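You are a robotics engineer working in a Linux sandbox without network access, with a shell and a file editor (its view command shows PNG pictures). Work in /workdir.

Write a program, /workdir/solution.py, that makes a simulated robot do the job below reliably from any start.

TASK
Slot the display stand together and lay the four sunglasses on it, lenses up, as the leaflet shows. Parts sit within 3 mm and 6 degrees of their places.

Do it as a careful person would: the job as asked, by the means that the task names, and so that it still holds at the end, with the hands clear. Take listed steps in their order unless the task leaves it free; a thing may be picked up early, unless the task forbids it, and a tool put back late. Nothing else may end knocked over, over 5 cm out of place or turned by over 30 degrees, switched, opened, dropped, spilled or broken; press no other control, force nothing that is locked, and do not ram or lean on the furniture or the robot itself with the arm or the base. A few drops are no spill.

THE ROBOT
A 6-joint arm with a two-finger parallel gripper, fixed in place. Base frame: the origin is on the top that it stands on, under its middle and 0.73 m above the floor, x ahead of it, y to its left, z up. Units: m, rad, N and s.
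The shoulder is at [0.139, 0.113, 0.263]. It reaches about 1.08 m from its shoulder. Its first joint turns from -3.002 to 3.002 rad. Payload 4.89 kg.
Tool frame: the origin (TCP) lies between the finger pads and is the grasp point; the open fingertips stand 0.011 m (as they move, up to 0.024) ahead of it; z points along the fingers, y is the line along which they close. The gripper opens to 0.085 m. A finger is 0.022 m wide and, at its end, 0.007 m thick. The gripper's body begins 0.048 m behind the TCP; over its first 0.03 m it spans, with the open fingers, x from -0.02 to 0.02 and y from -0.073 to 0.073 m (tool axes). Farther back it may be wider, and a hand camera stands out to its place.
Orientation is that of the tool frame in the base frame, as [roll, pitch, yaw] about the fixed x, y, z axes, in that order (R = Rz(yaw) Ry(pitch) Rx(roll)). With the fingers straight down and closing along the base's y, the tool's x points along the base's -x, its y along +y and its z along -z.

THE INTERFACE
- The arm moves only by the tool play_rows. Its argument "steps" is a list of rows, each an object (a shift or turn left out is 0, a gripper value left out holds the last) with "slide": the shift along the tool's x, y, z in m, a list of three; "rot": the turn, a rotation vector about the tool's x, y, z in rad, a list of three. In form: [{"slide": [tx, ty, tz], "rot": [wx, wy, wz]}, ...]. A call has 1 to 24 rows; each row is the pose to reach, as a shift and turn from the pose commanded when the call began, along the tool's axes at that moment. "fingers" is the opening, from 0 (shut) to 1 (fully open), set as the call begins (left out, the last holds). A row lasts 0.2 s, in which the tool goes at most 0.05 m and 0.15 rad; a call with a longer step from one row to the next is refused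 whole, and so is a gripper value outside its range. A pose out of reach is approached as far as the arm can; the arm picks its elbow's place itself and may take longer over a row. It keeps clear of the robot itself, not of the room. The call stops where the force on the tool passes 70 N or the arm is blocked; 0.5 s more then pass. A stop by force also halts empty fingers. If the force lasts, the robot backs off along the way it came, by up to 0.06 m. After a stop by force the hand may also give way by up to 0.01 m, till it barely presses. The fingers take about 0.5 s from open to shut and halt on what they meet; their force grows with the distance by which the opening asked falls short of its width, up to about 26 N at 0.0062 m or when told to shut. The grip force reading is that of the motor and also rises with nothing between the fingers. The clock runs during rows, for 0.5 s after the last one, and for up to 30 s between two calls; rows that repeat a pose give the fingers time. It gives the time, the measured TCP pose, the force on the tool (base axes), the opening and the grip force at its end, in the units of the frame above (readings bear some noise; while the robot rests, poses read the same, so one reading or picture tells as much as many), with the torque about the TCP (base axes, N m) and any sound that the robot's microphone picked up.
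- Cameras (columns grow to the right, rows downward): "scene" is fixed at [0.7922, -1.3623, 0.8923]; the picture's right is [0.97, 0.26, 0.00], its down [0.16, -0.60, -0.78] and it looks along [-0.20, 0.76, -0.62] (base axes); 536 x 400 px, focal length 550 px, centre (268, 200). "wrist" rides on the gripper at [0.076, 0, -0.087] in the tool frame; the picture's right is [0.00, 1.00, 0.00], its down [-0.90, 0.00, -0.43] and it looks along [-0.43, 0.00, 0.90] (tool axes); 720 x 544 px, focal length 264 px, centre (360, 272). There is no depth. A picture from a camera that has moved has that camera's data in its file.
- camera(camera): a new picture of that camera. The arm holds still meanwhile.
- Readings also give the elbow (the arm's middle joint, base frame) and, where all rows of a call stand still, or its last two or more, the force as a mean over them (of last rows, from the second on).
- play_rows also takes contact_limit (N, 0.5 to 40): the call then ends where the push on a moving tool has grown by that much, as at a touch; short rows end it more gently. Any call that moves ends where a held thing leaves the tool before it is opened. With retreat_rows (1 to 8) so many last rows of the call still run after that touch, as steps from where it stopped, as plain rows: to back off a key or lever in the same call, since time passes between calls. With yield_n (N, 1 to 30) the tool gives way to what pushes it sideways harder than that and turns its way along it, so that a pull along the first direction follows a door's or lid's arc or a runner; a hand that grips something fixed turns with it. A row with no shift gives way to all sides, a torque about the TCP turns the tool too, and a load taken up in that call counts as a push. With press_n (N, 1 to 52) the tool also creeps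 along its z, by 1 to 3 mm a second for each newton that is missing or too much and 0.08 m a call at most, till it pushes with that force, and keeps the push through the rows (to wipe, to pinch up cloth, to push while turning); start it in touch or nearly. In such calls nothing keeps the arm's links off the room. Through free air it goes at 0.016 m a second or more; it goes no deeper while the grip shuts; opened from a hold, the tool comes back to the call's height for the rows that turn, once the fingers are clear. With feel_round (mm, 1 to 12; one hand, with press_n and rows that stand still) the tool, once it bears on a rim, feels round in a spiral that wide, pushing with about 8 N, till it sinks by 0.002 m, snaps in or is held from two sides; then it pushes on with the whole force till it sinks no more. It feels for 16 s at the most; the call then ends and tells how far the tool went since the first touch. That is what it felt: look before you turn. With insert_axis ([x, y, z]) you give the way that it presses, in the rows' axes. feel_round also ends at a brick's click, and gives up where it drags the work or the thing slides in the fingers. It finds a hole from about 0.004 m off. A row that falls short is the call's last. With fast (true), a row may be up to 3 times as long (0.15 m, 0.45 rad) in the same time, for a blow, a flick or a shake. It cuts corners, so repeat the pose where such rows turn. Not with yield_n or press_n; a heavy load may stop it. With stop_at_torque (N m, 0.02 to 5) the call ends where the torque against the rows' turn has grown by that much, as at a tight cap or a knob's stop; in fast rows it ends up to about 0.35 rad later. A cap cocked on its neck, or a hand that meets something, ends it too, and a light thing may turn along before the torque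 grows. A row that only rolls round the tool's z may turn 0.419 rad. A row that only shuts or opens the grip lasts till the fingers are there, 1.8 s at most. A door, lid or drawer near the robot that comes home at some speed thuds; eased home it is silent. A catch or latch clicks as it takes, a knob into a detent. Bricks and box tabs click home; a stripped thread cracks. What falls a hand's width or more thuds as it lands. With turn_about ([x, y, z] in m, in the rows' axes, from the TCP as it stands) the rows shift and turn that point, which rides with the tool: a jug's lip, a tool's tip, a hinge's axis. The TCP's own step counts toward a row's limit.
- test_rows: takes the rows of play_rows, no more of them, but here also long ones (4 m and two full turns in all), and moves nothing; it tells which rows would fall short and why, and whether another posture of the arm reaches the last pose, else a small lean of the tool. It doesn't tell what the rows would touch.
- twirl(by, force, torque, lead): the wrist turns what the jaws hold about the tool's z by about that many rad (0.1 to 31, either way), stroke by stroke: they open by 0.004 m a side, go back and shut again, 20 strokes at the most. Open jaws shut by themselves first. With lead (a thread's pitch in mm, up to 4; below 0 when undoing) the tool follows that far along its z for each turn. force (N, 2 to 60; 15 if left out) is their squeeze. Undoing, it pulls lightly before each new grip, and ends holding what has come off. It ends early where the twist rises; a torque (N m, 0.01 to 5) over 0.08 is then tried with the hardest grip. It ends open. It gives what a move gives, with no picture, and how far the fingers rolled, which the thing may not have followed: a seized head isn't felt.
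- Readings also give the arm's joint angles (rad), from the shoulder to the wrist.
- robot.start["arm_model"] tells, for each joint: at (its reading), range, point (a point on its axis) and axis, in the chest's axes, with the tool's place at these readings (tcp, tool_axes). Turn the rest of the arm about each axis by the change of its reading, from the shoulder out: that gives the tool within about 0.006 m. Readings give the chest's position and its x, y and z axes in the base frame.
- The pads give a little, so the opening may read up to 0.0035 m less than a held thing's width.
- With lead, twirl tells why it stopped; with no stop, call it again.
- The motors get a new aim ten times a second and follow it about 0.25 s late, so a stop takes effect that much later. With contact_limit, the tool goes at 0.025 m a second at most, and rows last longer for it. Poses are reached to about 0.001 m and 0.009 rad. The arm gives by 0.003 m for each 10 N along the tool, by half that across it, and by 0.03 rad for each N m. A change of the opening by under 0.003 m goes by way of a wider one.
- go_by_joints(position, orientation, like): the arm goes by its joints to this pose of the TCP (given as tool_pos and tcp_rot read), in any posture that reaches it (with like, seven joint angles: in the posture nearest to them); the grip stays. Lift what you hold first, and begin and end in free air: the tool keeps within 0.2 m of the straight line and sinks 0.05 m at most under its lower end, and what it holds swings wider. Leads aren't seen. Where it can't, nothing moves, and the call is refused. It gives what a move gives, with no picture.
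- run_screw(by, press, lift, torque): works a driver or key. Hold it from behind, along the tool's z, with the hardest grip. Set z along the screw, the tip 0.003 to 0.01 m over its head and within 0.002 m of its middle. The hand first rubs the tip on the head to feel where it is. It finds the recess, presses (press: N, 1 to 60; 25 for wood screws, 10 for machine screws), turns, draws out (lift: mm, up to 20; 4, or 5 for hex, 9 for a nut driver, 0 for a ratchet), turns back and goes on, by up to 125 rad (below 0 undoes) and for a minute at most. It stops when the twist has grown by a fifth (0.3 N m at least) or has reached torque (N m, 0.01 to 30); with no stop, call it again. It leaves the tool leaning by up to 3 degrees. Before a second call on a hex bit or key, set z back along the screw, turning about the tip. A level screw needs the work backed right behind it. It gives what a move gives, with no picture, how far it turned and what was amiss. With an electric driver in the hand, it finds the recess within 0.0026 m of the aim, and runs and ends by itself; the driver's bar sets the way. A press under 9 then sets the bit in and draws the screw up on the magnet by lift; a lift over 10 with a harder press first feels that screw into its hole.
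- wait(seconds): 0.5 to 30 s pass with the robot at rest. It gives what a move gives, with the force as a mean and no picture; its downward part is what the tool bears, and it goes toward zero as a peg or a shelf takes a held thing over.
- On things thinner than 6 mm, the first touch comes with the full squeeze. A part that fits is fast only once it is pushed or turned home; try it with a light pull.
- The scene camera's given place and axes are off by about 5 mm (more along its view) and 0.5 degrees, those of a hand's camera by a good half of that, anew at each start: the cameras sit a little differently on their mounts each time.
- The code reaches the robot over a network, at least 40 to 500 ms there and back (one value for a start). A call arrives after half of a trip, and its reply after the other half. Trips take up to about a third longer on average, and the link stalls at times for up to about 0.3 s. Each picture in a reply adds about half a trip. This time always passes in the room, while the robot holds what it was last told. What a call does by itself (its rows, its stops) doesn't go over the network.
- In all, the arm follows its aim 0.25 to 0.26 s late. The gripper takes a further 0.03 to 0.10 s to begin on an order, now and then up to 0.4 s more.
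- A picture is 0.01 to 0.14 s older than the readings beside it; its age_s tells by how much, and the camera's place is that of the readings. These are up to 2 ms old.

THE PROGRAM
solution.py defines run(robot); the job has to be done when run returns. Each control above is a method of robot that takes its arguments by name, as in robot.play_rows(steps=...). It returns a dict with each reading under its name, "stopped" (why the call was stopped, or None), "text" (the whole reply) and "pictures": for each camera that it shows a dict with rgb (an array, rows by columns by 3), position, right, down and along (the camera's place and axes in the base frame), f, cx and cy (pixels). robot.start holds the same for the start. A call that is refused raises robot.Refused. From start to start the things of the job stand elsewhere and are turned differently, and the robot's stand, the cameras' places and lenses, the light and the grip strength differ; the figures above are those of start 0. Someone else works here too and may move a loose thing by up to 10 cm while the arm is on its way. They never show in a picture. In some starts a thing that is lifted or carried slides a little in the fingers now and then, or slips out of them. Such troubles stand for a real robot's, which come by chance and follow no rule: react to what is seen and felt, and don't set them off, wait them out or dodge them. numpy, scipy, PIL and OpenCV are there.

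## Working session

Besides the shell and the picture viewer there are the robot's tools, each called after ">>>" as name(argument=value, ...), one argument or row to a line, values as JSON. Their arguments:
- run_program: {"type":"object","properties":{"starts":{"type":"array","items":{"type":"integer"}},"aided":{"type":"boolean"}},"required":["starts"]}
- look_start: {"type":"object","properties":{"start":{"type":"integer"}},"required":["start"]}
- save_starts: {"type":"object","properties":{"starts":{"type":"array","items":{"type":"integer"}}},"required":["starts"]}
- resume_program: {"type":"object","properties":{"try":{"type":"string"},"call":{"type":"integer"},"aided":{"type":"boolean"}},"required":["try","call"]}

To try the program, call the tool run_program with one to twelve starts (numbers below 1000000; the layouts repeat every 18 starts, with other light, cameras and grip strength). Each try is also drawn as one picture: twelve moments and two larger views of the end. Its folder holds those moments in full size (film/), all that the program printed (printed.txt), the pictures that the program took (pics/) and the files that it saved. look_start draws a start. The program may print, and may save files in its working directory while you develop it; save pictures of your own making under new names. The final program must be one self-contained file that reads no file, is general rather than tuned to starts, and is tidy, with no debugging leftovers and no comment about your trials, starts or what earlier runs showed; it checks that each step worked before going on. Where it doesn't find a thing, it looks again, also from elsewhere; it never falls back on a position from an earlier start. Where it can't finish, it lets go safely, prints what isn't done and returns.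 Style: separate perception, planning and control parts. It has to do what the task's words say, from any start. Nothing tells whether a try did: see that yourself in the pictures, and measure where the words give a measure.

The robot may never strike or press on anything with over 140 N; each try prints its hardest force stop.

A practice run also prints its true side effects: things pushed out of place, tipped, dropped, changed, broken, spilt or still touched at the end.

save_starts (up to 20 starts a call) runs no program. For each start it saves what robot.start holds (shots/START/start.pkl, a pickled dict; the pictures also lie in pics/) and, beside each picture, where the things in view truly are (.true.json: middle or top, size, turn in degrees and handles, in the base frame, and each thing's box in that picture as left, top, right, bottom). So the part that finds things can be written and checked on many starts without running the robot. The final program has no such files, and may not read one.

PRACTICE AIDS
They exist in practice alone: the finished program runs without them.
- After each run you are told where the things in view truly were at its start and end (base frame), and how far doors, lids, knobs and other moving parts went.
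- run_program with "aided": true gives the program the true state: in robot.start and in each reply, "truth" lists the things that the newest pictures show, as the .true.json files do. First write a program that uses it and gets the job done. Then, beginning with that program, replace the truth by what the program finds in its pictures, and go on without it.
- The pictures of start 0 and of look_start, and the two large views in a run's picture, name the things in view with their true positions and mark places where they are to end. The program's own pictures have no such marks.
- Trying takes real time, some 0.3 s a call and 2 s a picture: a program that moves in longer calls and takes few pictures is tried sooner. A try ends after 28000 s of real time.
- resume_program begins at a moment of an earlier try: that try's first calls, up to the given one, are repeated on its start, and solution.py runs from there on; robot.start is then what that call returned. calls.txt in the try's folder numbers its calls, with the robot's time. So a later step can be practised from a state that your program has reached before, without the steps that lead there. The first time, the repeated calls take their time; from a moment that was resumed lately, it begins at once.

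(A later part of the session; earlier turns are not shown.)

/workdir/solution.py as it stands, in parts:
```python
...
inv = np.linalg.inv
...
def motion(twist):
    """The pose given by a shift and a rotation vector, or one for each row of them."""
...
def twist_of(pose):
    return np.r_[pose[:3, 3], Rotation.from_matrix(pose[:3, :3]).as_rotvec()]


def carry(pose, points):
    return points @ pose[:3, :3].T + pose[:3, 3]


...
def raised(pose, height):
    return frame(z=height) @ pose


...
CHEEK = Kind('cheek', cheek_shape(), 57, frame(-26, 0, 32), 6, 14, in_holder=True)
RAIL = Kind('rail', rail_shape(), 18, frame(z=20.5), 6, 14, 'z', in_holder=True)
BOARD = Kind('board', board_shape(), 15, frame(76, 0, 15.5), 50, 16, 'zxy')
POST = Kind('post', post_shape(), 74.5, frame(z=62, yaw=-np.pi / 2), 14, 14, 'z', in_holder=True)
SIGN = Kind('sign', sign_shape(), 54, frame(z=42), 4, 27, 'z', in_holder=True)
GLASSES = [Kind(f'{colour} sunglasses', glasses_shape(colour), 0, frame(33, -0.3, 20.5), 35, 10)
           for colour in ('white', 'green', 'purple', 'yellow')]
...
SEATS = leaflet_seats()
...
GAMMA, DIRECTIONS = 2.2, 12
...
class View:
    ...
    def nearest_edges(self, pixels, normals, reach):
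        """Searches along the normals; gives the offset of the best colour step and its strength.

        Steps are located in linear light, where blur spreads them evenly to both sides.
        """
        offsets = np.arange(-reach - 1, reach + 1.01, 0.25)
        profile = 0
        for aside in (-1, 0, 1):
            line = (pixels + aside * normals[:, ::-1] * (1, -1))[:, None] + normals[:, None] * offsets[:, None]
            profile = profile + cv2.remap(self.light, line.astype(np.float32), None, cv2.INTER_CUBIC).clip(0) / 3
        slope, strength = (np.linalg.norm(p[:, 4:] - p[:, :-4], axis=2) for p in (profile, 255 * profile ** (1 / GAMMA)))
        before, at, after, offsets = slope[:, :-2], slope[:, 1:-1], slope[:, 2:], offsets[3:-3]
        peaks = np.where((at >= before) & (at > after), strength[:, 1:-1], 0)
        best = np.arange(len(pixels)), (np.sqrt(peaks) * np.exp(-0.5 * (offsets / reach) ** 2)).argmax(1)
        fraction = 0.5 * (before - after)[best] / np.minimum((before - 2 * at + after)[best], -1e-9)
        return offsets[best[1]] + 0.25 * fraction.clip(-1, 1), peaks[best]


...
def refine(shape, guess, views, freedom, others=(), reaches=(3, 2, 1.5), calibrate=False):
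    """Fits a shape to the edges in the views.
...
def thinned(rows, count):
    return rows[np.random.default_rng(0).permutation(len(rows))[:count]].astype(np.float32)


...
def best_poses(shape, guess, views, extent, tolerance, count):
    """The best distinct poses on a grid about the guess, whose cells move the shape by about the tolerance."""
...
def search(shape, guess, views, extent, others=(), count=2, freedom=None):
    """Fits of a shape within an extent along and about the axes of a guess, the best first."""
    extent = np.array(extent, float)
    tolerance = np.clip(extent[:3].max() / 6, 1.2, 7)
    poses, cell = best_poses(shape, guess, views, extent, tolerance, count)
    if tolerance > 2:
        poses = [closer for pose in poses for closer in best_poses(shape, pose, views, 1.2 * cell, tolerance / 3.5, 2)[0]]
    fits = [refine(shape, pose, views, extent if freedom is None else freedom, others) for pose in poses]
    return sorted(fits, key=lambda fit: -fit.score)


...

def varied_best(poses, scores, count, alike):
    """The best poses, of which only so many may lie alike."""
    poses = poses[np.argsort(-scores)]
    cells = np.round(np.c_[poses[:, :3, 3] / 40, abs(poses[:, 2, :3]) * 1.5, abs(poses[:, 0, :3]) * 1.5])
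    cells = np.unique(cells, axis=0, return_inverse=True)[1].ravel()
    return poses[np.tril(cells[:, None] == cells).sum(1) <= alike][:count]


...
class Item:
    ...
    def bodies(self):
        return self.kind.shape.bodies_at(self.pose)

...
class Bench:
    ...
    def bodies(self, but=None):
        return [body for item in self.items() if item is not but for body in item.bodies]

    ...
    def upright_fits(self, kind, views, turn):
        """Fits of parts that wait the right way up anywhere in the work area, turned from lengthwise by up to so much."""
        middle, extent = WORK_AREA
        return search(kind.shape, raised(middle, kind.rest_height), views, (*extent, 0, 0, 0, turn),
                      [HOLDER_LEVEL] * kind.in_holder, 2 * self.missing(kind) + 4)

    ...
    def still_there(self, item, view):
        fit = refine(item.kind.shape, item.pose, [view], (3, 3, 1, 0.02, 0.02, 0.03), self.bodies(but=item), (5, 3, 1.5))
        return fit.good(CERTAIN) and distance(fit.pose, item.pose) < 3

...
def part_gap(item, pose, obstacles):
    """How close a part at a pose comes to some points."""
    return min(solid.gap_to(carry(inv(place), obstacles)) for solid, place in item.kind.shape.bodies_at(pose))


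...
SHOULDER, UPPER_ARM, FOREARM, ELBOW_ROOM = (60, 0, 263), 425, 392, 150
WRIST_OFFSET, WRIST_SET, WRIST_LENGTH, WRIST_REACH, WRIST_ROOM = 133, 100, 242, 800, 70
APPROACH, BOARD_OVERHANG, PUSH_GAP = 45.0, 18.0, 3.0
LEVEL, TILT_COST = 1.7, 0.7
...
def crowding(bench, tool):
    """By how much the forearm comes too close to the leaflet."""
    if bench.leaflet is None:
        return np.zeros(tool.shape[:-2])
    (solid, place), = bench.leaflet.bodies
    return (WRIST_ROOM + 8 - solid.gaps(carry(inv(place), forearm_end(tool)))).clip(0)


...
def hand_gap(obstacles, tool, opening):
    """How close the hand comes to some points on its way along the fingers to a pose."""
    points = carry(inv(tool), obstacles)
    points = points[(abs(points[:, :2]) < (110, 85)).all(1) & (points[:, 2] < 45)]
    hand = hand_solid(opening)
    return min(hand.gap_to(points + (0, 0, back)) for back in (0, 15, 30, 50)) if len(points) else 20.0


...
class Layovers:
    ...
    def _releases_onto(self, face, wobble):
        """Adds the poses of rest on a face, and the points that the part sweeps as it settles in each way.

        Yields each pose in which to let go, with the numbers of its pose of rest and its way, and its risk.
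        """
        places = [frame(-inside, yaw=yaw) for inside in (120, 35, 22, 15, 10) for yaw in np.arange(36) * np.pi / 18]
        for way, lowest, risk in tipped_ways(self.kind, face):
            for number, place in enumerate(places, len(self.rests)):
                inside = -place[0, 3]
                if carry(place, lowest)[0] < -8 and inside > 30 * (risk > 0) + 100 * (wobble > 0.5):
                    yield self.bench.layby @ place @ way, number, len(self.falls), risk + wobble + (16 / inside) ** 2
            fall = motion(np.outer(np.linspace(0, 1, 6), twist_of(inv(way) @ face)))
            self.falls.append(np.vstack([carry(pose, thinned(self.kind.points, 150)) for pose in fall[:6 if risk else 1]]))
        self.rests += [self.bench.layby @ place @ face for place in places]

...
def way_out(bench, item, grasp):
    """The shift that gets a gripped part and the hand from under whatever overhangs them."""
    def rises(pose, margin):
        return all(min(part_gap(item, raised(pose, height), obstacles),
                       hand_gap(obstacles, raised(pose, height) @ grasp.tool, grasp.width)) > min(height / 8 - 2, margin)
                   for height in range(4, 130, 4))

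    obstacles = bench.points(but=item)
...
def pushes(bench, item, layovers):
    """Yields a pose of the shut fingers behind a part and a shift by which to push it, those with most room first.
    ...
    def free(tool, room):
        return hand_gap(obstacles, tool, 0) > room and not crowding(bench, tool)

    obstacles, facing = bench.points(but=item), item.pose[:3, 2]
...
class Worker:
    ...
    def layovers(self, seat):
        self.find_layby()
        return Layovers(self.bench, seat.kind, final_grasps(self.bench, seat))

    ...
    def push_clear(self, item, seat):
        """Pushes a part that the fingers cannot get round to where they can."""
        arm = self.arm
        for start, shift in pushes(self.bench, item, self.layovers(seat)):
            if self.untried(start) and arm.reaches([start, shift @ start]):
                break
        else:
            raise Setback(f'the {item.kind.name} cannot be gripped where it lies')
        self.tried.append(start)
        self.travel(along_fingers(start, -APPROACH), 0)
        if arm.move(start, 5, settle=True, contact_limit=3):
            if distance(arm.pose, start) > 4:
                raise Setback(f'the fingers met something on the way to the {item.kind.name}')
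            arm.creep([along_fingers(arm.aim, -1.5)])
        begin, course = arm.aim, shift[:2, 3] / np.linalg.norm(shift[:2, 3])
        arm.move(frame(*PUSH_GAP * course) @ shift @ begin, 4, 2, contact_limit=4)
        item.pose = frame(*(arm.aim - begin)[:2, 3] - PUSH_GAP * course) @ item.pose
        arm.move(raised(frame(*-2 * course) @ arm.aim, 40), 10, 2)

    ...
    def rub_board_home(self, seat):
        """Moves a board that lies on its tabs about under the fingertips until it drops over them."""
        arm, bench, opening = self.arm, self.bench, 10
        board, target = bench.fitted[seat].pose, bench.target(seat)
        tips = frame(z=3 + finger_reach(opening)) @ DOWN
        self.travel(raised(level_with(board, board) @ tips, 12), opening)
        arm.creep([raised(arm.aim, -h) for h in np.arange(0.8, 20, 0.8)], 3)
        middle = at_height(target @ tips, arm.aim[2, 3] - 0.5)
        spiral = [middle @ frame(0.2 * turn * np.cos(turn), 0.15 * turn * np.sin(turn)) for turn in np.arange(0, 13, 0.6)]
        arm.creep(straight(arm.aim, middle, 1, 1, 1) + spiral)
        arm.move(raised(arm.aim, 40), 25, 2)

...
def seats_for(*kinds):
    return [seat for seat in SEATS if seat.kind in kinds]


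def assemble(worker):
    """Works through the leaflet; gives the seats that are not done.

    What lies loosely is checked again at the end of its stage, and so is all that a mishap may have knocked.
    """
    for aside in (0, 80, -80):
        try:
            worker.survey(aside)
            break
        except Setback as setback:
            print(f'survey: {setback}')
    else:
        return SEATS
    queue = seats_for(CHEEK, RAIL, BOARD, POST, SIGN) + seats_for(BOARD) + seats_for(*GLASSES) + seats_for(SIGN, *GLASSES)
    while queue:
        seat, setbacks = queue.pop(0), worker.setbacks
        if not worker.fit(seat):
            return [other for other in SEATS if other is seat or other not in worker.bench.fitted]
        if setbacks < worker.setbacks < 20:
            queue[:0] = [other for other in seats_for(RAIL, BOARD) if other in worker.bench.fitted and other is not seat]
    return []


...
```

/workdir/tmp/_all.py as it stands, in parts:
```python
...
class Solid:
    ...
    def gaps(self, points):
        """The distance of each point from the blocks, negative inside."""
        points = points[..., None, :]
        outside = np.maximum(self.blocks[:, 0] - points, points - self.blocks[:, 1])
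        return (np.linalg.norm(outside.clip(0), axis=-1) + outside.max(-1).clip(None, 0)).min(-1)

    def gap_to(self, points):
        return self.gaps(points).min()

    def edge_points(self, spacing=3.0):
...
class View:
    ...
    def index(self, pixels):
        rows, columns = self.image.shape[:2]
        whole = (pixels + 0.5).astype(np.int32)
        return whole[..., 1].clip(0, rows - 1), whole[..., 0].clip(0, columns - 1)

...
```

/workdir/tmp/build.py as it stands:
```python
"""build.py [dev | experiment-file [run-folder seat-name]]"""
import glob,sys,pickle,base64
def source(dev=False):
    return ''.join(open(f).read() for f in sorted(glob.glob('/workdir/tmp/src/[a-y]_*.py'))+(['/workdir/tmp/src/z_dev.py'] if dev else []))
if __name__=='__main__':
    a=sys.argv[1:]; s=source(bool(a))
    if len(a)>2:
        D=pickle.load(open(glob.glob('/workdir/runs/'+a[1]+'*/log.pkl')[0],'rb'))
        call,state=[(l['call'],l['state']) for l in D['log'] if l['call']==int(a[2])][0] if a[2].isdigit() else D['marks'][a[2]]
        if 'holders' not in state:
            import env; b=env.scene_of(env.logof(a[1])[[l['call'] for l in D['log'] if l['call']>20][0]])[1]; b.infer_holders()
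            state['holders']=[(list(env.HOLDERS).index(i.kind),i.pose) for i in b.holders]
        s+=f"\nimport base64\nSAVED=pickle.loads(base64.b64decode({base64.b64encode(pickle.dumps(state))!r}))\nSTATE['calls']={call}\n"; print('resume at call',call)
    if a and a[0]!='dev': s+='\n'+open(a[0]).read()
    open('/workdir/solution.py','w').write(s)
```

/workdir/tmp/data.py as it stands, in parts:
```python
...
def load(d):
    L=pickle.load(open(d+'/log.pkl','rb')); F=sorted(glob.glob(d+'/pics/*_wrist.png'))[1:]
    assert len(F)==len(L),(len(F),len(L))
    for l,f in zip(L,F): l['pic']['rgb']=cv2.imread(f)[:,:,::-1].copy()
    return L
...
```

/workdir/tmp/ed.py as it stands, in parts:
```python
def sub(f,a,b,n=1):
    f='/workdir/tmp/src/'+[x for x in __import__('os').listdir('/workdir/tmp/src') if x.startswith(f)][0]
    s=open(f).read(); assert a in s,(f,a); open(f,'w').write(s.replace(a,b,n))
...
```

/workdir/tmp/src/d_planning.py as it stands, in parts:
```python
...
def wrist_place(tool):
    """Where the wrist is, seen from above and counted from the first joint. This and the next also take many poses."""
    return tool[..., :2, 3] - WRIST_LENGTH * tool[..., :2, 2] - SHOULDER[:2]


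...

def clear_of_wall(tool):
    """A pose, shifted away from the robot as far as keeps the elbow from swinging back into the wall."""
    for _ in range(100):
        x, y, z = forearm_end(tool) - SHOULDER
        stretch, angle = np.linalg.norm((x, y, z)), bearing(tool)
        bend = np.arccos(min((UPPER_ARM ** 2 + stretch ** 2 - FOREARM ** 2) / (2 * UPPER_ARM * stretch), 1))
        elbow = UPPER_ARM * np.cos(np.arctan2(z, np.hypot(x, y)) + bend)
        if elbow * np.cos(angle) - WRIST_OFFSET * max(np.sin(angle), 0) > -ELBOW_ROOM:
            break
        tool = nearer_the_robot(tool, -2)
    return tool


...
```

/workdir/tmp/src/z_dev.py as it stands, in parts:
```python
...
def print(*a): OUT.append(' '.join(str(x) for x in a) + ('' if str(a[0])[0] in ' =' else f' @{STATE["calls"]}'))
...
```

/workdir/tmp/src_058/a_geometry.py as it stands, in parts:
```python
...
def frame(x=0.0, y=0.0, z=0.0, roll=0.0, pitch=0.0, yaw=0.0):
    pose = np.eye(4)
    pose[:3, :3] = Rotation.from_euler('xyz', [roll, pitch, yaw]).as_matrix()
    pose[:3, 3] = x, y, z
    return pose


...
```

```bash
cd /workdir/tmp; cat src/z_dev.py; cat chaosB.py; awk 'length>120 {print FILENAME": "FNR": "length}' src/[a-y]_*.py; grep -c test ../runs/060_start114/trace.txt; grep test ../runs/060_start114/trace.txt | sed -n '1,3p;400,401p' | cut -c1-500
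```

```text
# ---------------- dev ----------------
import pickle, time, traceback
np.set_printoptions(precision=1, suppress=True, linewidth=170)
LOG = []; MOVES = []; STATE = {'calls': 0}
def p6(T): t = twist_of(T); return np.r_[t[:3], t[3:] * 1000]
class Spy:
    def __init__(s, robot): s.r = robot; s.start = robot.start; s.Refused = robot.Refused
    def __getattr__(s, name):
        def call(**kw):
            o = getattr(s.r, name)(**kw); STATE['calls'] += 1; STATE['reply'] = o
            if name == 'camera':
                p = o['pictures'][kw['camera']]
                w = STATE.get('worker')
                LOG.append(dict(call=STATE['calls'], pic={k: v for k, v in p.items() if k != 'rgb'}, truth=o.get('truth'), state=snapshot(w)))
            else:
                STATE['clock'] = o.get('clock')
                if name == 'play_rows': MOVES.append((STATE['calls'], len(kw['steps']), {k: v for k, v in kw.items() if k != 'steps'}, o['tool_pos'], o['tcp_rot'], o['force'], o['gripper_width'], o['stopped']))
                extra = [l for l in o['text'].split('\n') if l.split(':')[0] not in ('clock','tool_pos','tcp_rot','force','ft_torque','gripper_width','grasp_force','joint angles','elbow','chest position','chest axes',"joints allow a turn about the tool's z of",'mean force') and 'as much as was asked; the commanded pose now lies' not in l and 'hardest press' not in l]
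                if extra and name == 'play_rows': print('    !', STATE['calls'], extra)
                if name == 'test_rows' and 'fall short' in o['text']:
                    w = STATE['worker']; last = w.arm.aim @ motion(np.r_[1000 * np.array(kw['steps'][-1]['slide']), kw['steps'][-1]['rot']])
                    print('    test', STATE['calls'], len(kw['steps']), last[:3, 3], 100 * last[:3, 2], 100 * last[:3, 0], round(wrist_angle(last), 2), o['text'][:400].replace('\n', '|'))
            return o
        return call
def snapshot(w):
    if w is None: return None
    b, a = w.bench, w.arm
    return dict(correction=a.camera.correction, cast=a.camera.cast, opening=a.opening, aim=a.aim, pose=a.pose, base=b.base and b.base.pose,
                fitted={s.name: i.pose for s, i in b.fitted.items()}, loose=[(i.kind.name, i.pose) for i in b.loose], astray=[i.astray for i in b.loose], holders=[(list(HOLDERS).index(i.kind), i.pose) for i in b.holders], layby=b.layby, leaflet=b.leaflet and b.leaflet.pose,
                load=a.load and (a.load.kind.name, a.load.hold, vars(a.load.grasp)))
def restore(w, s):
    K = {x.kind.name: x.kind for x in SEATS}; S = {x.name: x for x in SEATS}; b, a = w.bench, w.arm
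    a.camera.correction, a.camera.cast, a.aim = s['correction'], s['cast'], s['aim']
    b.base = None if s['base'] is None else Item(BASE, s['base']); b.fitted = {S[n]: Item(S[n].kind, p) for n, p in s['fitted'].items()}
    b.loose = [Item(K[n], p) for n, p in s['loose']]
    for i, flag in zip(b.loose, s.get('astray', [])): i.astray = flag
    b.holders = [Item(list(HOLDERS)[k], p) for k, p in s['holders']]; b.layby = s.get('layby'); b.leaflet = None if s.get('leaflet') is None else Item(LEAFLET, s['leaflet'])
    if s['load']:
        g = Grasp(np.eye(4), K[s['load'][0]].width, 0, 0); vars(g).update(s['load'][2]); a.load = Load(K[s['load'][0]], g, s['load'][1])
def wrap(owner, name, after=None, before=None):
    f = getattr(owner, name) if owner else globals()[name]
    def g(*a, **k):
        pre = before(*a, **k) if before else None
        STATE['depth'] = STATE.get('depth', 0) + (owner is None)
        try: r = f(*a, **k)
        finally: STATE['depth'] -= (owner is None)
        if after: after(r, pre, *a, **k)
        return r
    setattr(owner, name, g) if owner else globals().__setitem__(name, g)
def fs(f): return f'{f.support:.2f},{f.outline:.2f}*{f.tint:.2f}/{f.visible}'
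def after_refine(r, pre, shape, guess, *a, **k):
    if STATE['depth'] == 0: print('    refine', fs(r), p6(inv(guess) @ r.pose))
def after_search(r, pre, shape, guess, *a, **k):
    if STATE['depth'] == 0: print('    search', ' '.join(fs(f) for f in r[:5]), p6(inv(guess) @ r[0].pose) if r else '')
def after_length(r, pre, shape, guess, *a, **k): print('    length', fs(r), p6(inv(guess) @ r.pose))
wrap(None, 'refine_lengthwise', after_length)
def after_grasp(r, pre, w, item, seat):
    if r: print('    grasp', r.final, r.width, r.tool[:3, 3].round(), (100 * r.tool[:3, 2]).round(), 'cost', round(r.cost, 2), 'room', round(hand_gap(w.bench.points(item), item.pose @ r.tool, r.opening), 1), 'at', item.middle, 'tilt', round(tilt_of(item.pose @ r.tool), 2))
    else: print('    no grasp', item.middle)
def after_examine(r, pre, b, item, views): print('  examine', STATE['calls'], r, item.middle, item.pose[:3, 0] * 100, item.pose[:3, 2] * 100)
def before_examine(*a): STATE['depth'] = STATE.get('depth', 0) + 1
def after_examine2(r, pre, *a): STATE['depth'] -= 1; after_examine(r, pre, *a)
wrap(Bench, 'examine', after_examine2, before_examine)
def after_any(r, pre, *a): print("    anyway", [fs(f) for f in r[:3]], r[0].pose[:3, 3])
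wrap(None, 'search_any_way_up', after_any)
def after_layby(r, pre, b, v): print('    layby', p6(b.layby))
wrap(Bench, 'spot_layby', after_layby)
def after_lay(r, pre, w, seat): print('  laid', STATE['calls'], p6(inv(w.bench.layby) @ w.bench.loose[-1].pose), 'tool', p6(inv(w.bench.layby) @ w.arm.pose)[:3], 100 * w.arm.pose[:3, 2])
wrap(Worker, 'lay_over', after_lay)
def after_drag(r, pre, w, item, seat): print('  shoved', STATE['calls'], w.tried[-1][:3, 3], 100 * w.tried[-1][:3, 2], item.middle - pre, 'room', round(hand_gap(w.bench.points(item), w.tried[-1], 0), 1))
wrap(Worker, 'push_clear', after_drag, lambda w, item, seat: item.middle)
def after_leaflet(r, pre, b, v): print('  leaflet', b.leaflet and p6(b.leaflet.pose))
wrap(Bench, 'spot_leaflet', after_leaflet)
def after_out(r, pre, *a): print('    way out', r[:2, 3])
wrap(None, 'way_out', after_out)
wrap(Worker, 'choose_grasp', after_grasp)
wrap(None, 'refine', after_refine); wrap(None, 'search', after_search)
def before_fit(w, seat):
    print(f"== {seat.name} call {STATE['calls']} clock {STATE.get('clock')} cpu {time.process_time():.0f}")
    STATE.setdefault('marks', {}).setdefault(seat.name, (STATE['calls'], snapshot(w)))
wrap(Worker, 'fit', before=before_fit)
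def after_line(r, pre, w, seat, aside): STATE['target'] = w.bench.target(seat) @ (np.eye(4) if seat.kind.in_holder else aside)
wrap(Worker, 'line_up', after_line)
def after_touch(r, pre, w, seat): print('    hold', p6(w.arm.load.hold @ w.arm.load.grasp.tool))
wrap(Worker, 'touch_off', after_touch)
def after_creep(r, pre, arm, poses, limit=None):
    if 'target' not in STATE: return
    if limit and not arm.load: print('    push', STATE['calls'], int(r), p6(inv(STATE['target']) @ arm.pose @ DOWN), arm.force)
    if limit and arm.load:
        foot = frame(*foot_of(arm.load.kind))
        print('    peck', STATE['calls'], int(r), p6(inv(STATE['target'] @ foot) @ arm.pose @ arm.load.hold @ foot), arm.force)
wrap(Arm, 'creep', after_creep)
def after_press(r, pre, arm, poses, force):
    if arm.load and 'target' in STATE: foot = frame(*foot_of(arm.load.kind)); print('    twist', STATE['calls'], p6(inv(STATE['target'] @ foot) @ arm.pose @ arm.load.hold @ foot), arm.force)
wrap(Arm, 'press', after_press)
def after_fingers(r, pre, arm, opening): print('    fingers', round(opening, 1), round(arm.opening, 1), arm.force)
wrap(Arm, 'set_fingers', after_fingers)
def after_check(r, pre, w, seat): print('  placed', seat.name, r, p6(inv(w.bench.base.pose @ seat.place) @ w.bench.fitted[seat].pose) if seat in w.bench.fitted else None)
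wrap(Worker, 'check', after_check)
def after_init(r, pre, w, robot): STATE['worker'] = w
wrap(Worker, '__init__', after_init)
real_run = run
import builtins
OUT = []
def print(*a): OUT.append(' '.join(str(x) for x in a) + ('' if str(a[0])[0] in ' =' else f' @{STATE["calls"]}'))
def run(robot):
    try: globals().get('experiment', real_run)(Spy(robot))
    except Setback as e: print('SETBACK', e)
    except Exception: print(traceback.format_exc()[-900:])
    pickle.dump(dict(log=LOG, moves=MOVES, marks=STATE.get('marks')), open('log.pkl', 'wb'))
    print('end calls', STATE['calls'], 'clock', STATE.get('clock'), 'cpu', round(time.process_time()))
    open('trace.txt', 'w').write('\n'.join(OUT) + '\n'); builtins.print('\n'.join([l for l in OUT[:-1] if l[0] not in ' =' or l.startswith('  placed') and 'False' in l][-5:] + OUT[-1:]))
CH = {}
plain_follow, plain_take, plain_fit = Arm.follow, Worker.take, Worker.fit
def chaos_follow(arm, poses, **options):
    if arm.load and CH.get('left') is not None and 'yield_n' not in options and 'press_n' not in options:
        k = CH['left']
        if k >= len(poses): CH['left'] -= len(poses)
        else:
            CH['left'] = None
            if k and plain_follow(arm, poses[:k], **options): return True
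            load, arm.load = arm.load, None
            rest = poses[k:k + 3]; rest += rest[-1:] * (3 - len(rest))
            print('  DROP', STATE['calls'], load.kind.name, carry(arm.pose @ load.hold, load.kind.middle), 'in stand', carry(inv(STATE['worker'].bench.base.pose) @ arm.pose @ load.hold, load.kind.middle))
            plain_follow(arm, rest, fingers=(load.grasp.width + 14) / 85)
            arm.load = load
            plain_follow(arm, poses[k + 3:k + 6] or rest[-1:] * 3, fingers=0)
            return plain_follow(arm, poses[k + 6:] or poses[-1:], **options)
    return plain_follow(arm, poses, **options)
def chaos_take(w, item, grasp):
    plain_take(w, item, grasp)
    if CH.get('seat') in CH['plan']: CH['plan'].remove(CH['seat']); CH['left'] = int(CH['rng'].integers(0, 24))
def chaos_fit(w, seat):
    CH['seat'] = seat; CH['left'] = None; c = CH['c'] = STATE['calls']; dropped = seat in CH['plan']
    if seat.kind in STOP: return False
    ok = plain_fit(w, seat)
    if dropped or not ok: CH['res'].append(f"{seat.name}:{'ok' if ok else 'FAIL'}/{STATE['calls'] - c}")
    return ok
plain_around = Worker.look_around
def chaos_around(w):
    if STATE['calls'] - CH['c'] > 260: raise Setback('too long')
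    plain_around(w)
Arm.follow, Worker.take, Worker.fit, Worker.look_around = chaos_follow, chaos_take, chaos_fit, chaos_around
def experiment(robot):
    rng = CH['rng'] = np.random.default_rng(int(np.asarray(robot.start['pictures']['wrist']['rgb']).sum())); CH['res'] = []
    CH['plan'] = [s for s in SEATS if rng.random() < ODDS.get(s.kind, 0)]
    try: real_run(robot)
    finally: print('chaos ' + ', '.join(CH['res']))
STOP = []; ODDS = {BOARD: 0.3, SIGN: 0.5, **{k: 0.8 for k in GLASSES}}
src/b_perception.py: 171: 121
src/b_perception.py: 368: 122
src/c_bench.py: 98: 122
src/c_bench.py: 213: 121
src/d_planning.py: 296: 123
src/d_planning.py: 358: 121
src/e_control.py: 510: 122
src/f_job.py: 24: 122
src/f_job.py: 30: 121
2350
    test 19 3 [ 269.5 -138.5   88.9] [  -0.     0.2 -100. ] [-98.5 -17.4  -0. ] 1.32 would fall short: row 3 (row 3: the arm would meet the robot's body; short by 0.035 m and 0.0 rad; no clear posture reaches the last pose from here; it does with the tool turned by [-0.262, -0.052, 0.0] rad about the base axes)
    test 45 3 [ 263.1 -103.8   88.8] [  -0.     0.3 -100. ] [-98.5 -17.4  -0. ] 1.27 would fall short: row 2, 3 (row 2: the arm would meet the robot's body; short by 0.015 m and 0.0 rad; another posture of the arm reaches the last pose)
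    test 46 3 [ 263.1 -103.8   88.8] [-11.8  -1.8 -99.3] [-97.8 -17.3  11.9] 1.13 would fall short: row 3 (row 3: the arm would meet the robot's body; short by 0.028 m and 0.0 rad; no clear posture reaches the last pose from here; it does with the tool turned by [-0.262, -0.052, 0.035] rad about the base axes)
    test 465 6 [ 251.1 -100.6  136.2] [-19.7  -2.5 -98. ] [ 97.2  12.2 -19.9] -2.1 would fall short: row 5, 6 (row 5: the arm would meet the robot's body; short by 0.133 m and 0.0 rad; another posture of the arm reaches the last pose)
    test 466 4 [ 254.5 -100.2  135.5] [-19.7  -2.5 -98. ] [-12.5  99.2  -0. ] -0.55 would fall short: row 3, 4 (row 3: the arm would meet the robot's body; short by 0.122 m and 0.0 rad; another posture of the arm reaches the last pose)
```

```bash
cd /workdir/tmp; cat > near.py <<'E'
import pickle,glob,sys,re
import numpy as np
exec(open('/workdir/tmp/src/a_geometry.py').read()); 
src=open('/workdir/tmp/src/d_planning.py').read(); exec(src[:src.index('def clear_of_wall')])
R=[]
for f in glob.glob('/workdir/runs/0[56]*/log.pkl'):
    try: d=pickle.load(open(f,'rb'))
    except Exception: continue
    for m in d.get('moves',[]):
        T=frame(*1000*np.array(m[3]),*m[4]); R.append((np.linalg.norm(wrist_place(T)),T[2,3],T[0,3],T[1,3],np.arccos(-T[2,2]),f.split('/')[-2]))
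R.sort()
for r in [r for r in R if r[1]<170][:14]: print(np.round(r[:5],2),r[5])
F=[]
for f in glob.glob('/workdir/runs/0[56]*/trace.txt'):
    for l in open(f):
        if l.startswith('    test') and "robot's body" in l:
            a=[np.array(x.split(),float) for x in re.findall(r'\[([^\]]*)\]',l)[:2]]
            if len(a[0])!=3: continue
            w=a[0][:2]-242*a[1][:2]/100-(60,0); F.append((np.linalg.norm(w),*a[0],np.arccos(-a[1][2]/100),f.split('/')[-2]))
F.sort(reverse=True)
print(len(F))
for r in F[:12]: print(np.round(r[:5],2),r[5])
print(np.percentile([f[0] for f in F],[5,25,50,75,95]))
E
python3 near.py; grep -v '^    test' ../runs/060_start114/trace.txt | sed -n 1,60p | cut -c1-200
```

```text
[260.65 150.3  228.4  -17.3    0.52] 058_start91
[261.1  117.1  229.5  -18.3    0.52] 058_start91
[261.2  117.1  229.6  -18.3    0.52] 058_start91
[261.57 118.9  229.6  -18.2    0.52] 058_start91
[ 2.6198e+02  1.5760e+02  3.0720e+02 -9.0300e+01  1.0000e-02] 059_start101
[262.74 159.8  311.8  -75.3    0.  ] 058_start94
[ 2.6276e+02  1.5940e+02  3.0770e+02 -9.0200e+01  1.0000e-02] 060_start119
[ 2.6285e+02  1.5950e+02  2.9900e+02 -1.0980e+02  1.0000e-02] 058_start91
[ 2.6289e+02  1.5890e+02  2.9660e+02 -1.1730e+02  1.0000e-02] 058_start93
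[ 263.17  159.1   303.1  -101.4     0.  ] 058_start91
[ 2.638e+02  1.579e+02  3.070e+02 -8.960e+01  1.000e-02] 060_start119
[ 264.3  159.9  300.6 -110.6    0. ] 058_start94
[ 2.666e+02  1.597e+02  2.907e+02 -1.357e+02  1.000e-02] 058_start91
[ 267.37  158.1   285.5  -142.8     0.  ] 060_start105
2506
[407.81 596.9  109.   122.5    1.57] 052_start88
[407.81 596.9  109.   122.5    1.57] 052_start88
[405.85 592.6  111.6  122.5    1.57] 052_start88
[405.85 592.6  111.6  122.5    1.57] 052_start88
[404.34 589.1  113.8  122.5    1.57] 052_start88
[404.34 589.1  113.8  122.5    1.57] 052_start88
[403.88 588.   114.5  122.5    1.57] 052_start88
[403.88 588.   114.5  122.5    1.57] 052_start88
[ 2.887e+02  2.857e+02 -1.020e+02  8.590e+01  2.000e-01] 060_start114
[ 2.887e+02  2.857e+02 -1.020e+02  8.590e+01  2.000e-01] 060_start114
[ 2.887e+02  2.857e+02 -1.020e+02  8.390e+01  2.000e-01] 060_start114
[ 2.887e+02  2.857e+02 -1.020e+02  8.390e+01  2.000e-01] 060_start114
[170.49406786 198.9887389  234.67309177 263.32405345 282.66111088]
    search 0.95,0.94*1.00/615 0.94,0.94*1.00/615 0.90,0.89*1.00/618 0.90,0.89*1.00/618 0.90,0.89*1.00/618 [-104.7  -27.5    0.    -0.     0.    85.6]
    search 0.96,0.96*0.99/536 0.96,0.96*0.99/536 0.71,0.70*0.98/521 0.72,0.69*0.96/503 0.69,0.68*0.97/514 [ 7.3  0.8  0.  -0.  -0.  -3.4]
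    search 0.89,0.87*0.99/675 0.79,0.79*0.99/676 0.77,0.72*0.96/674 0.76,0.72*0.96/676 0.72,0.70*0.96/674 [ 3.2  2.8  0.  -0.   0.   0.3]
    search 0.98,0.98*1.00/512 0.98,0.98*1.00/512 0.75,0.72*0.98/495 0.74,0.72*0.98/496 0.67,0.67*0.96/468 [ 1.1  1.1  0.  -0.   0.  -1.8]
    refine 1.00,1.00*0.98/3939 [ 0.2  0.3  0.   0.   0.  -3.5]
    refine 0.93,0.92*0.98/3955 [-0.2 -0.3  0.  -0.  -0.  -3.4]
    refine 1.00,1.00*0.99/533 [ 0.  0.  0.  0.  0. -0.]
    refine 0.99,0.99*0.99/675 [-0. -0.  0. -0.  0. -0.]
    refine 1.00,1.00*1.00/510 [ 0.  0. -0.  0. -0. -0.]
    search 0.96,0.94*1.00/512 0.95,0.94*0.91/544 0.83,0.81*1.00/515 0.74,0.69*0.91/544 0.64,0.58*0.90/537 [-99.5 233.5   0.   -0.    0.  177. ]
    search 0.97,0.97*0.98/229 0.96,0.95*0.98/223 0.95,0.95*0.98/229 0.96,0.96*0.95/229 0.93,0.93*0.97/237 [-151.1 -387.9   -0.     0.    -0.     1.1]
    search 0.94,0.94*1.00/670 0.93,0.93*1.00/670 0.98,0.97*0.95/504 0.93,0.92*0.95/504 0.88,0.87*1.00/678 [-161.4 -212.3   -0.     0.     0.    52. ]
    search 0.96,0.93*0.94/206 0.96,0.92*0.94/206 0.96,0.92*0.94/206 0.94,0.89*0.90/187 0.78,0.72*0.88/187 [ 59.3 326.6   0.   -0.    0.  180. ]
    search 0.93,0.91*0.82/396 0.91,0.90*0.82/396 0.58,0.55*0.71/396 0.63,0.60*0.51/347 0.68,0.65*0.46/337 [-95.4 310.2   0.   -0.   -0.  174.1]
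    search 0.94,0.94*0.98/279 0.94,0.94*0.98/279 0.83,0.82*0.87/280 0.64,0.60*0.53/295 0.63,0.60*0.34/354 [  38.6  144.9   -0.    -0.     0.  -130.2]
    search 0.94,0.94*0.91/354 0.73,0.72*0.75/354 0.64,0.59*0.62/354 0.62,0.56*0.48/354 0.59,0.53*0.45/354 [-154.2   86.5    0.    -0.     0.   122. ]
    search 0.97,0.97*0.83/349 0.83,0.82*0.65/354 0.67,0.64*0.58/346 0.70,0.67*0.51/338 0.71,0.67*0.43/333 [19.5 83.2  0.  -0.  -0.  26.2]
    search 0.94,0.94*0.86/279 0.94,0.94*0.86/279 0.99,0.99*0.78/346 0.90,0.90*0.78/346 0.75,0.75*0.70/343 [  38.6  144.9   -0.    -0.     0.  -130.2]
    search 0.72,0.68*0.93/673 0.72,0.68*0.93/673 0.61,0.58*0.94/739 0.57,0.54*0.94/668 0.52,0.50*0.94/726 [  24.1 -107.3    0.     0.     0.   -65.9]
  leaflet [  73.4 -593.7    0.     0.     0.   -65.9]
== first cheek call 16 clock 59.0 cpu 28
    search 0.94,0.92*0.99/194 0.91,0.90*0.99/194 0.63,0.57*1.00/185 0.60,0.56*0.95/195 0.59,0.53*0.95/197 [-0.  -0.1 -0.1  2.  -0.1 -1.8]
    length 0.94,0.92*0.99/194 [-0.  -0.1 -0.1  1.9 -0.1 -1.8]
    grasp True 6 [-26.   0.  32.] [-12.   0. -99.] cost 0.0 room 12.1 at [ 285.7 -139.2   46.5] tilt 0.12
    fingers 0 5.8 [ 0.7 -0.5 -0.4]
    length 0.89,0.88*0.98/72 [ 0.  -0.2  0.3 -0.  -0.6 -0.7]
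    refine 1.00,1.00*0.99/409 [-0.  -0.2 -0.   0.  -0.   0.2]
    refine 1.00,1.00*0.99/409 [-0. -0. -0.  0. -0.  0.]
    peck 31 1 [  4.    8.8  13.7   0.6 -34.7  -3.1] [0.2 0.1 0.1]
    hold [ 0.2 -0.2  0.2 -0.   0.3 -0.7]
    peck 34 0 [  4.    0.   10.3  -1.5 -35.7  -2.8] [ 0.4 -0.4 -0.9]
    peck 35 1 [ -0.2   0.2  10.1  -1.5 -37.7  -0.8] [ 0.6 -0.4 -0.6]
    peck 37 0 [  0.3   0.5   1.6  -1.5 -35.7  -0.8] [ 0.1 -0.4 -0.4]
    peck 38 1 [ 0.5  0.2  0.   1.7 -0.7 -1.2] [-0.1 -0.5  0.5]
    fingers 16 15.9 [ 0.7 -0.3  1.3]
    refine 0.99,0.99*0.97/555 [ 0.1  0.2 -0.   0.  -0.  -0.4]
    refine 0.91,0.91*0.99/196 [ 0.2 -0.1  0.  -1.4 -0.   0.2]
    refine 0.91,0.91*0.99/195 [-0.3 -0.   0.  -1.4 -0.   1.3]
    refine 0.97,0.96*0.99/193 [ 0.5 -0.2 -1.   9.6 -6.2 -0.8]
    refine 0.97,0.96*0.99/193 [ 0.  -0.1 -1.1  8.  -5.7  0.4]
    search 0.98,0.97*0.99/193 0.97,0.96*0.99/193 [ 0.5 -0.2 -7.   9.9 -6.7 -0.8]
  placed first cheek True [ 0.2 -0.1  0.  -1.4 -0.   0.2]
== second cheek call 42 clock 114.1 cpu 32
    search 0.97,0.96*0.99/196 0.90,0.89*0.99/197 0.58,0.53*1.00/185 0.59,0.54*0.97/199 0.56,0.49*0.91/201 [ 0.  -0.4 -0.2  2.5 -0.4 -2.8]
    length 0.97,0.96*0.99/196 [ 0.  -0.4 -0.2  2.7 -0.4 -2.8]
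    grasp True 6 [-26.   0.  32.] [-24.   0. -97.] cost 0.0 room -0.1 at [ 279.6 -103.9   46.4] tilt 0.24
    fingers 0 5.9 [0.5 0.4 0.5]
  DROP 54 cheek [ 279.5 -104.2  120. ] in stand [  6.6 322.8 120. ]
second cheek: the cheek slipped out of the fingers @56
    refine 0.97,0.97*0.96/2568 [-0.   0.2  0.   0.   0.   0.2]
    refine 0.94,0.94*0.99/232 [ 0.1  0.  -0.   0.  -0.  -0.5]
    refine 0.95,0.95*0.99/243 [-0.2 -0.1 -0.   0.  -0.  -2.3]
    refine 0.95,0.95*0.99/228 [ 0.   0.  -0.   0.  -0.  -2.2]
    refine 0.99,0.99*0.99/270 [-0.2 -0.1 -0.   0.   0.  -0.8]
    refine 0.93,0.93*1.00/619 [-0.1  0.1 -0.   0.   0.   0.6]
    refine 0.97,0.97*0.97/464 [-0.   0.  -0.  -0.   0.   0.3]
    refine 0.91,0.90*1.00/745 [-0.1  0.2 -0.  -0.  -0.   0.8]
    refine 0.93,0.93*1.00/689 [ 0.   0.1 -0.  -0.  -0.  -0.2]
    refine 0.93,0.90*0.94/325 [-0.1 -0.2  0.   0.   0.   0.4]
    refine 0.93,0.90*0.91/334 [-0.3 -0.6  0.   0.   0.   1.9]
```

```bash
cd /workdir/tmp; cat ed.py | head -30; cat > t1.py <<'E'
from ed import *
sub('b', """        slope, strength = (np.linalg.norm(p[:, 4:] - p[:, :-4], axis=2) for p in (profile, 255 * profile ** (1 / GAMMA)))
""", """        as_shown = 255 * profile ** (1 / GAMMA)
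        slope, strength = (np.linalg.norm(p[:, 4:] - p[:, :-4], axis=2) for p in (profile, as_shown))
""")
sub('b', """        poses = [closer for pose in poses for closer in best_poses(shape, pose, views, 1.2 * cell, tolerance / 3.5, 2)[0]]
""", """        poses = [closer for pose in poses
                 for closer in best_poses(shape, pose, views, 1.2 * cell, tolerance / 3.5, 2)[0]]
""")
sub('b', '''def varied_best(poses, scores, count, alike):
    """The best poses, of which only so many may lie alike."""''', '''def varied_best(poses, scores, count, most_alike):
    """The best poses, of which only so many may lie alike."""''')
sub('b', ".sum(1) <= alike][:count]", ".sum(1) <= most_alike][:count]")
sub('c', '''"""Fits of parts that wait the right way up anywhere in the work area, turned from lengthwise by up to so much."""''',
 '''"""Fits of parts that wait the right way up anywhere in the work area, lengthwise give or take a turn."""''')
sub('c', """        fit = refine(item.kind.shape, item.pose, [view], (3, 3, 1, 0.02, 0.02, 0.03), self.bodies(but=item), (5, 3, 1.5))
""", """        freedom = 3, 3, 1, 0.02, 0.02, 0.03
        fit = refine(item.kind.shape, item.pose, [view], freedom, self.bodies(but=item), (5, 3, 1.5))
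""")
sub('d', """            fall = motion(np.outer(np.linspace(0, 1, 6), twist_of(inv(way) @ face)))
            self.falls.append(np.vstack([carry(pose, thinned(self.kind.points, 150)) for pose in fall[:6 if risk else 1]]))
""", """            fall = motion(np.outer(np.linspace(0, 1, 6 if risk else 1), twist_of(inv(way) @ face)))
            self.falls.append(np.vstack([carry(pose, thinned(self.kind.points, 150)) for pose in fall]))
""")
sub('d', """        return all(min(part_gap(item, raised(pose, height), obstacles),
                       hand_gap(obstacles, raised(pose, height) @ grasp.tool, grasp.width)) > min(height / 8 - 2, margin)
                   for height in range(4, 130, 4))
""", """        return all(room_at(raised(pose, height)) > min(height / 8 - 2, margin) for height in range(4, 130, 4))
""")
sub('d', """    def rises(pose, margin):
""", """    def room_at(pose):
        return min(part_gap(item, pose, obstacles), hand_gap(obstacles, pose @ grasp.tool, grasp.width))

    def rises(pose, margin):
""")
sub('d', """        return hand_gap(obstacles, tool, 0) > room and not crowding(bench, tool)
""", """        return (np.linalg.norm(wrist_place(tool)) > WRIST_NEAREST and not crowding(bench, tool)
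                and hand_gap(obstacles, tool, 0) > room)
""")
sub('d', """WRIST_OFFSET, WRIST_SET, WRIST_LENGTH, WRIST_REACH, WRIST_ROOM = 133, 100, 242, 800, 70
""", """WRIST_OFFSET, WRIST_SET, WRIST_LENGTH = 133, 100, 242
WRIST_NEAREST, WRIST_REACH, WRIST_ROOM = 280, 800, 70
""")
sub('e', """        for start, shift in pushes(self.bench, item, self.layovers(seat)):
""", """        for start, shift in itertools.islice(pushes(self.bench, item, self.layovers(seat)), 150):
""")
sub('e', """        spiral = [middle @ frame(0.2 * turn * np.cos(turn), 0.15 * turn * np.sin(turn)) for turn in np.arange(0, 13, 0.6)]
""", """        spiral = [middle @ frame(0.2 * turn * np.cos(turn), 0.15 * turn * np.sin(turn))
                  for turn in np.arange(0, 13, 0.6)]
""")
sub('f', """    queue = seats_for(CHEEK, RAIL, BOARD, POST, SIGN) + seats_for(BOARD) + seats_for(*GLASSES) + seats_for(SIGN, *GLASSES)
""", """    queue = seats_for(CHEEK, RAIL, BOARD, POST, SIGN) + seats_for(BOARD)
    queue += seats_for(*GLASSES) + seats_for(SIGN, *GLASSES)
""")
sub('f', """            queue[:0] = [other for other in seats_for(RAIL, BOARD) if other in worker.bench.fitted and other is not seat]
""", """            queue[:0] = [other for other in seats_for(RAIL, BOARD) if other in fitted and other is not seat]
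""")
sub('f', """        if not worker.fit(seat):
            return [other for other in SEATS if other is seat or other not in worker.bench.fitted]
""", """        done, fitted = worker.fit(seat), worker.bench.fitted
        if not done:
            return [other for other in SEATS if other is seat or other not in fitted]
""")
E
python3 t1.py; awk 'length>120 {print FILENAME": "FNR": "length}' src/[a-y]_*.py; python3 build.py; python3 -m pyflakes ../solution.py 2>&1 | head; python3 -c "
import ast,re
s=open('/workdir/solution.py').read(); t=ast.parse(s)
names=[n.name for n in ast.walk(t) if isinstance(n,(ast.FunctionDef,ast.ClassDef))]+[x.id for n in t.body if isinstance(n,ast.Assign) for tg in n.targets for x in ast.walk(tg) if isinstance(x,ast.Name)]
print([n for n in names if len(re.findall(r'\b'+n+r'\b',s))<2]); print(len(s.split('\n')))"
```

```text
def sub(f,a,b,n=1):
    f='/workdir/tmp/src/'+[x for x in __import__('os').listdir('/workdir/tmp/src') if x.startswith(f)][0]
    s=open(f).read(); assert a in s,(f,a); open(f,'w').write(s.replace(a,b,n))
def between(f,a,b,new):
    f='/workdir/tmp/src/'+[x for x in __import__('os').listdir('/workdir/tmp/src') if x.startswith(f)][0]
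    s=open(f).read(); i=s.index(a); j=s.index(b,i) if b else len(s); open(f,'w').write(s[:i]+new+s[j:])
python3.13: No module named pyflakes
['run']
2235
```

```bash
cd /workdir/tmp; cat > t2.py <<'E'
from ed import *
sub('a', "        return self.gaps(points).min()\n", "        return self.gaps(points).min(initial=np.inf)\n")
E
python3 t2.py; python3 build.py dev; cp -r src src_061
```

```text
(no output)
```

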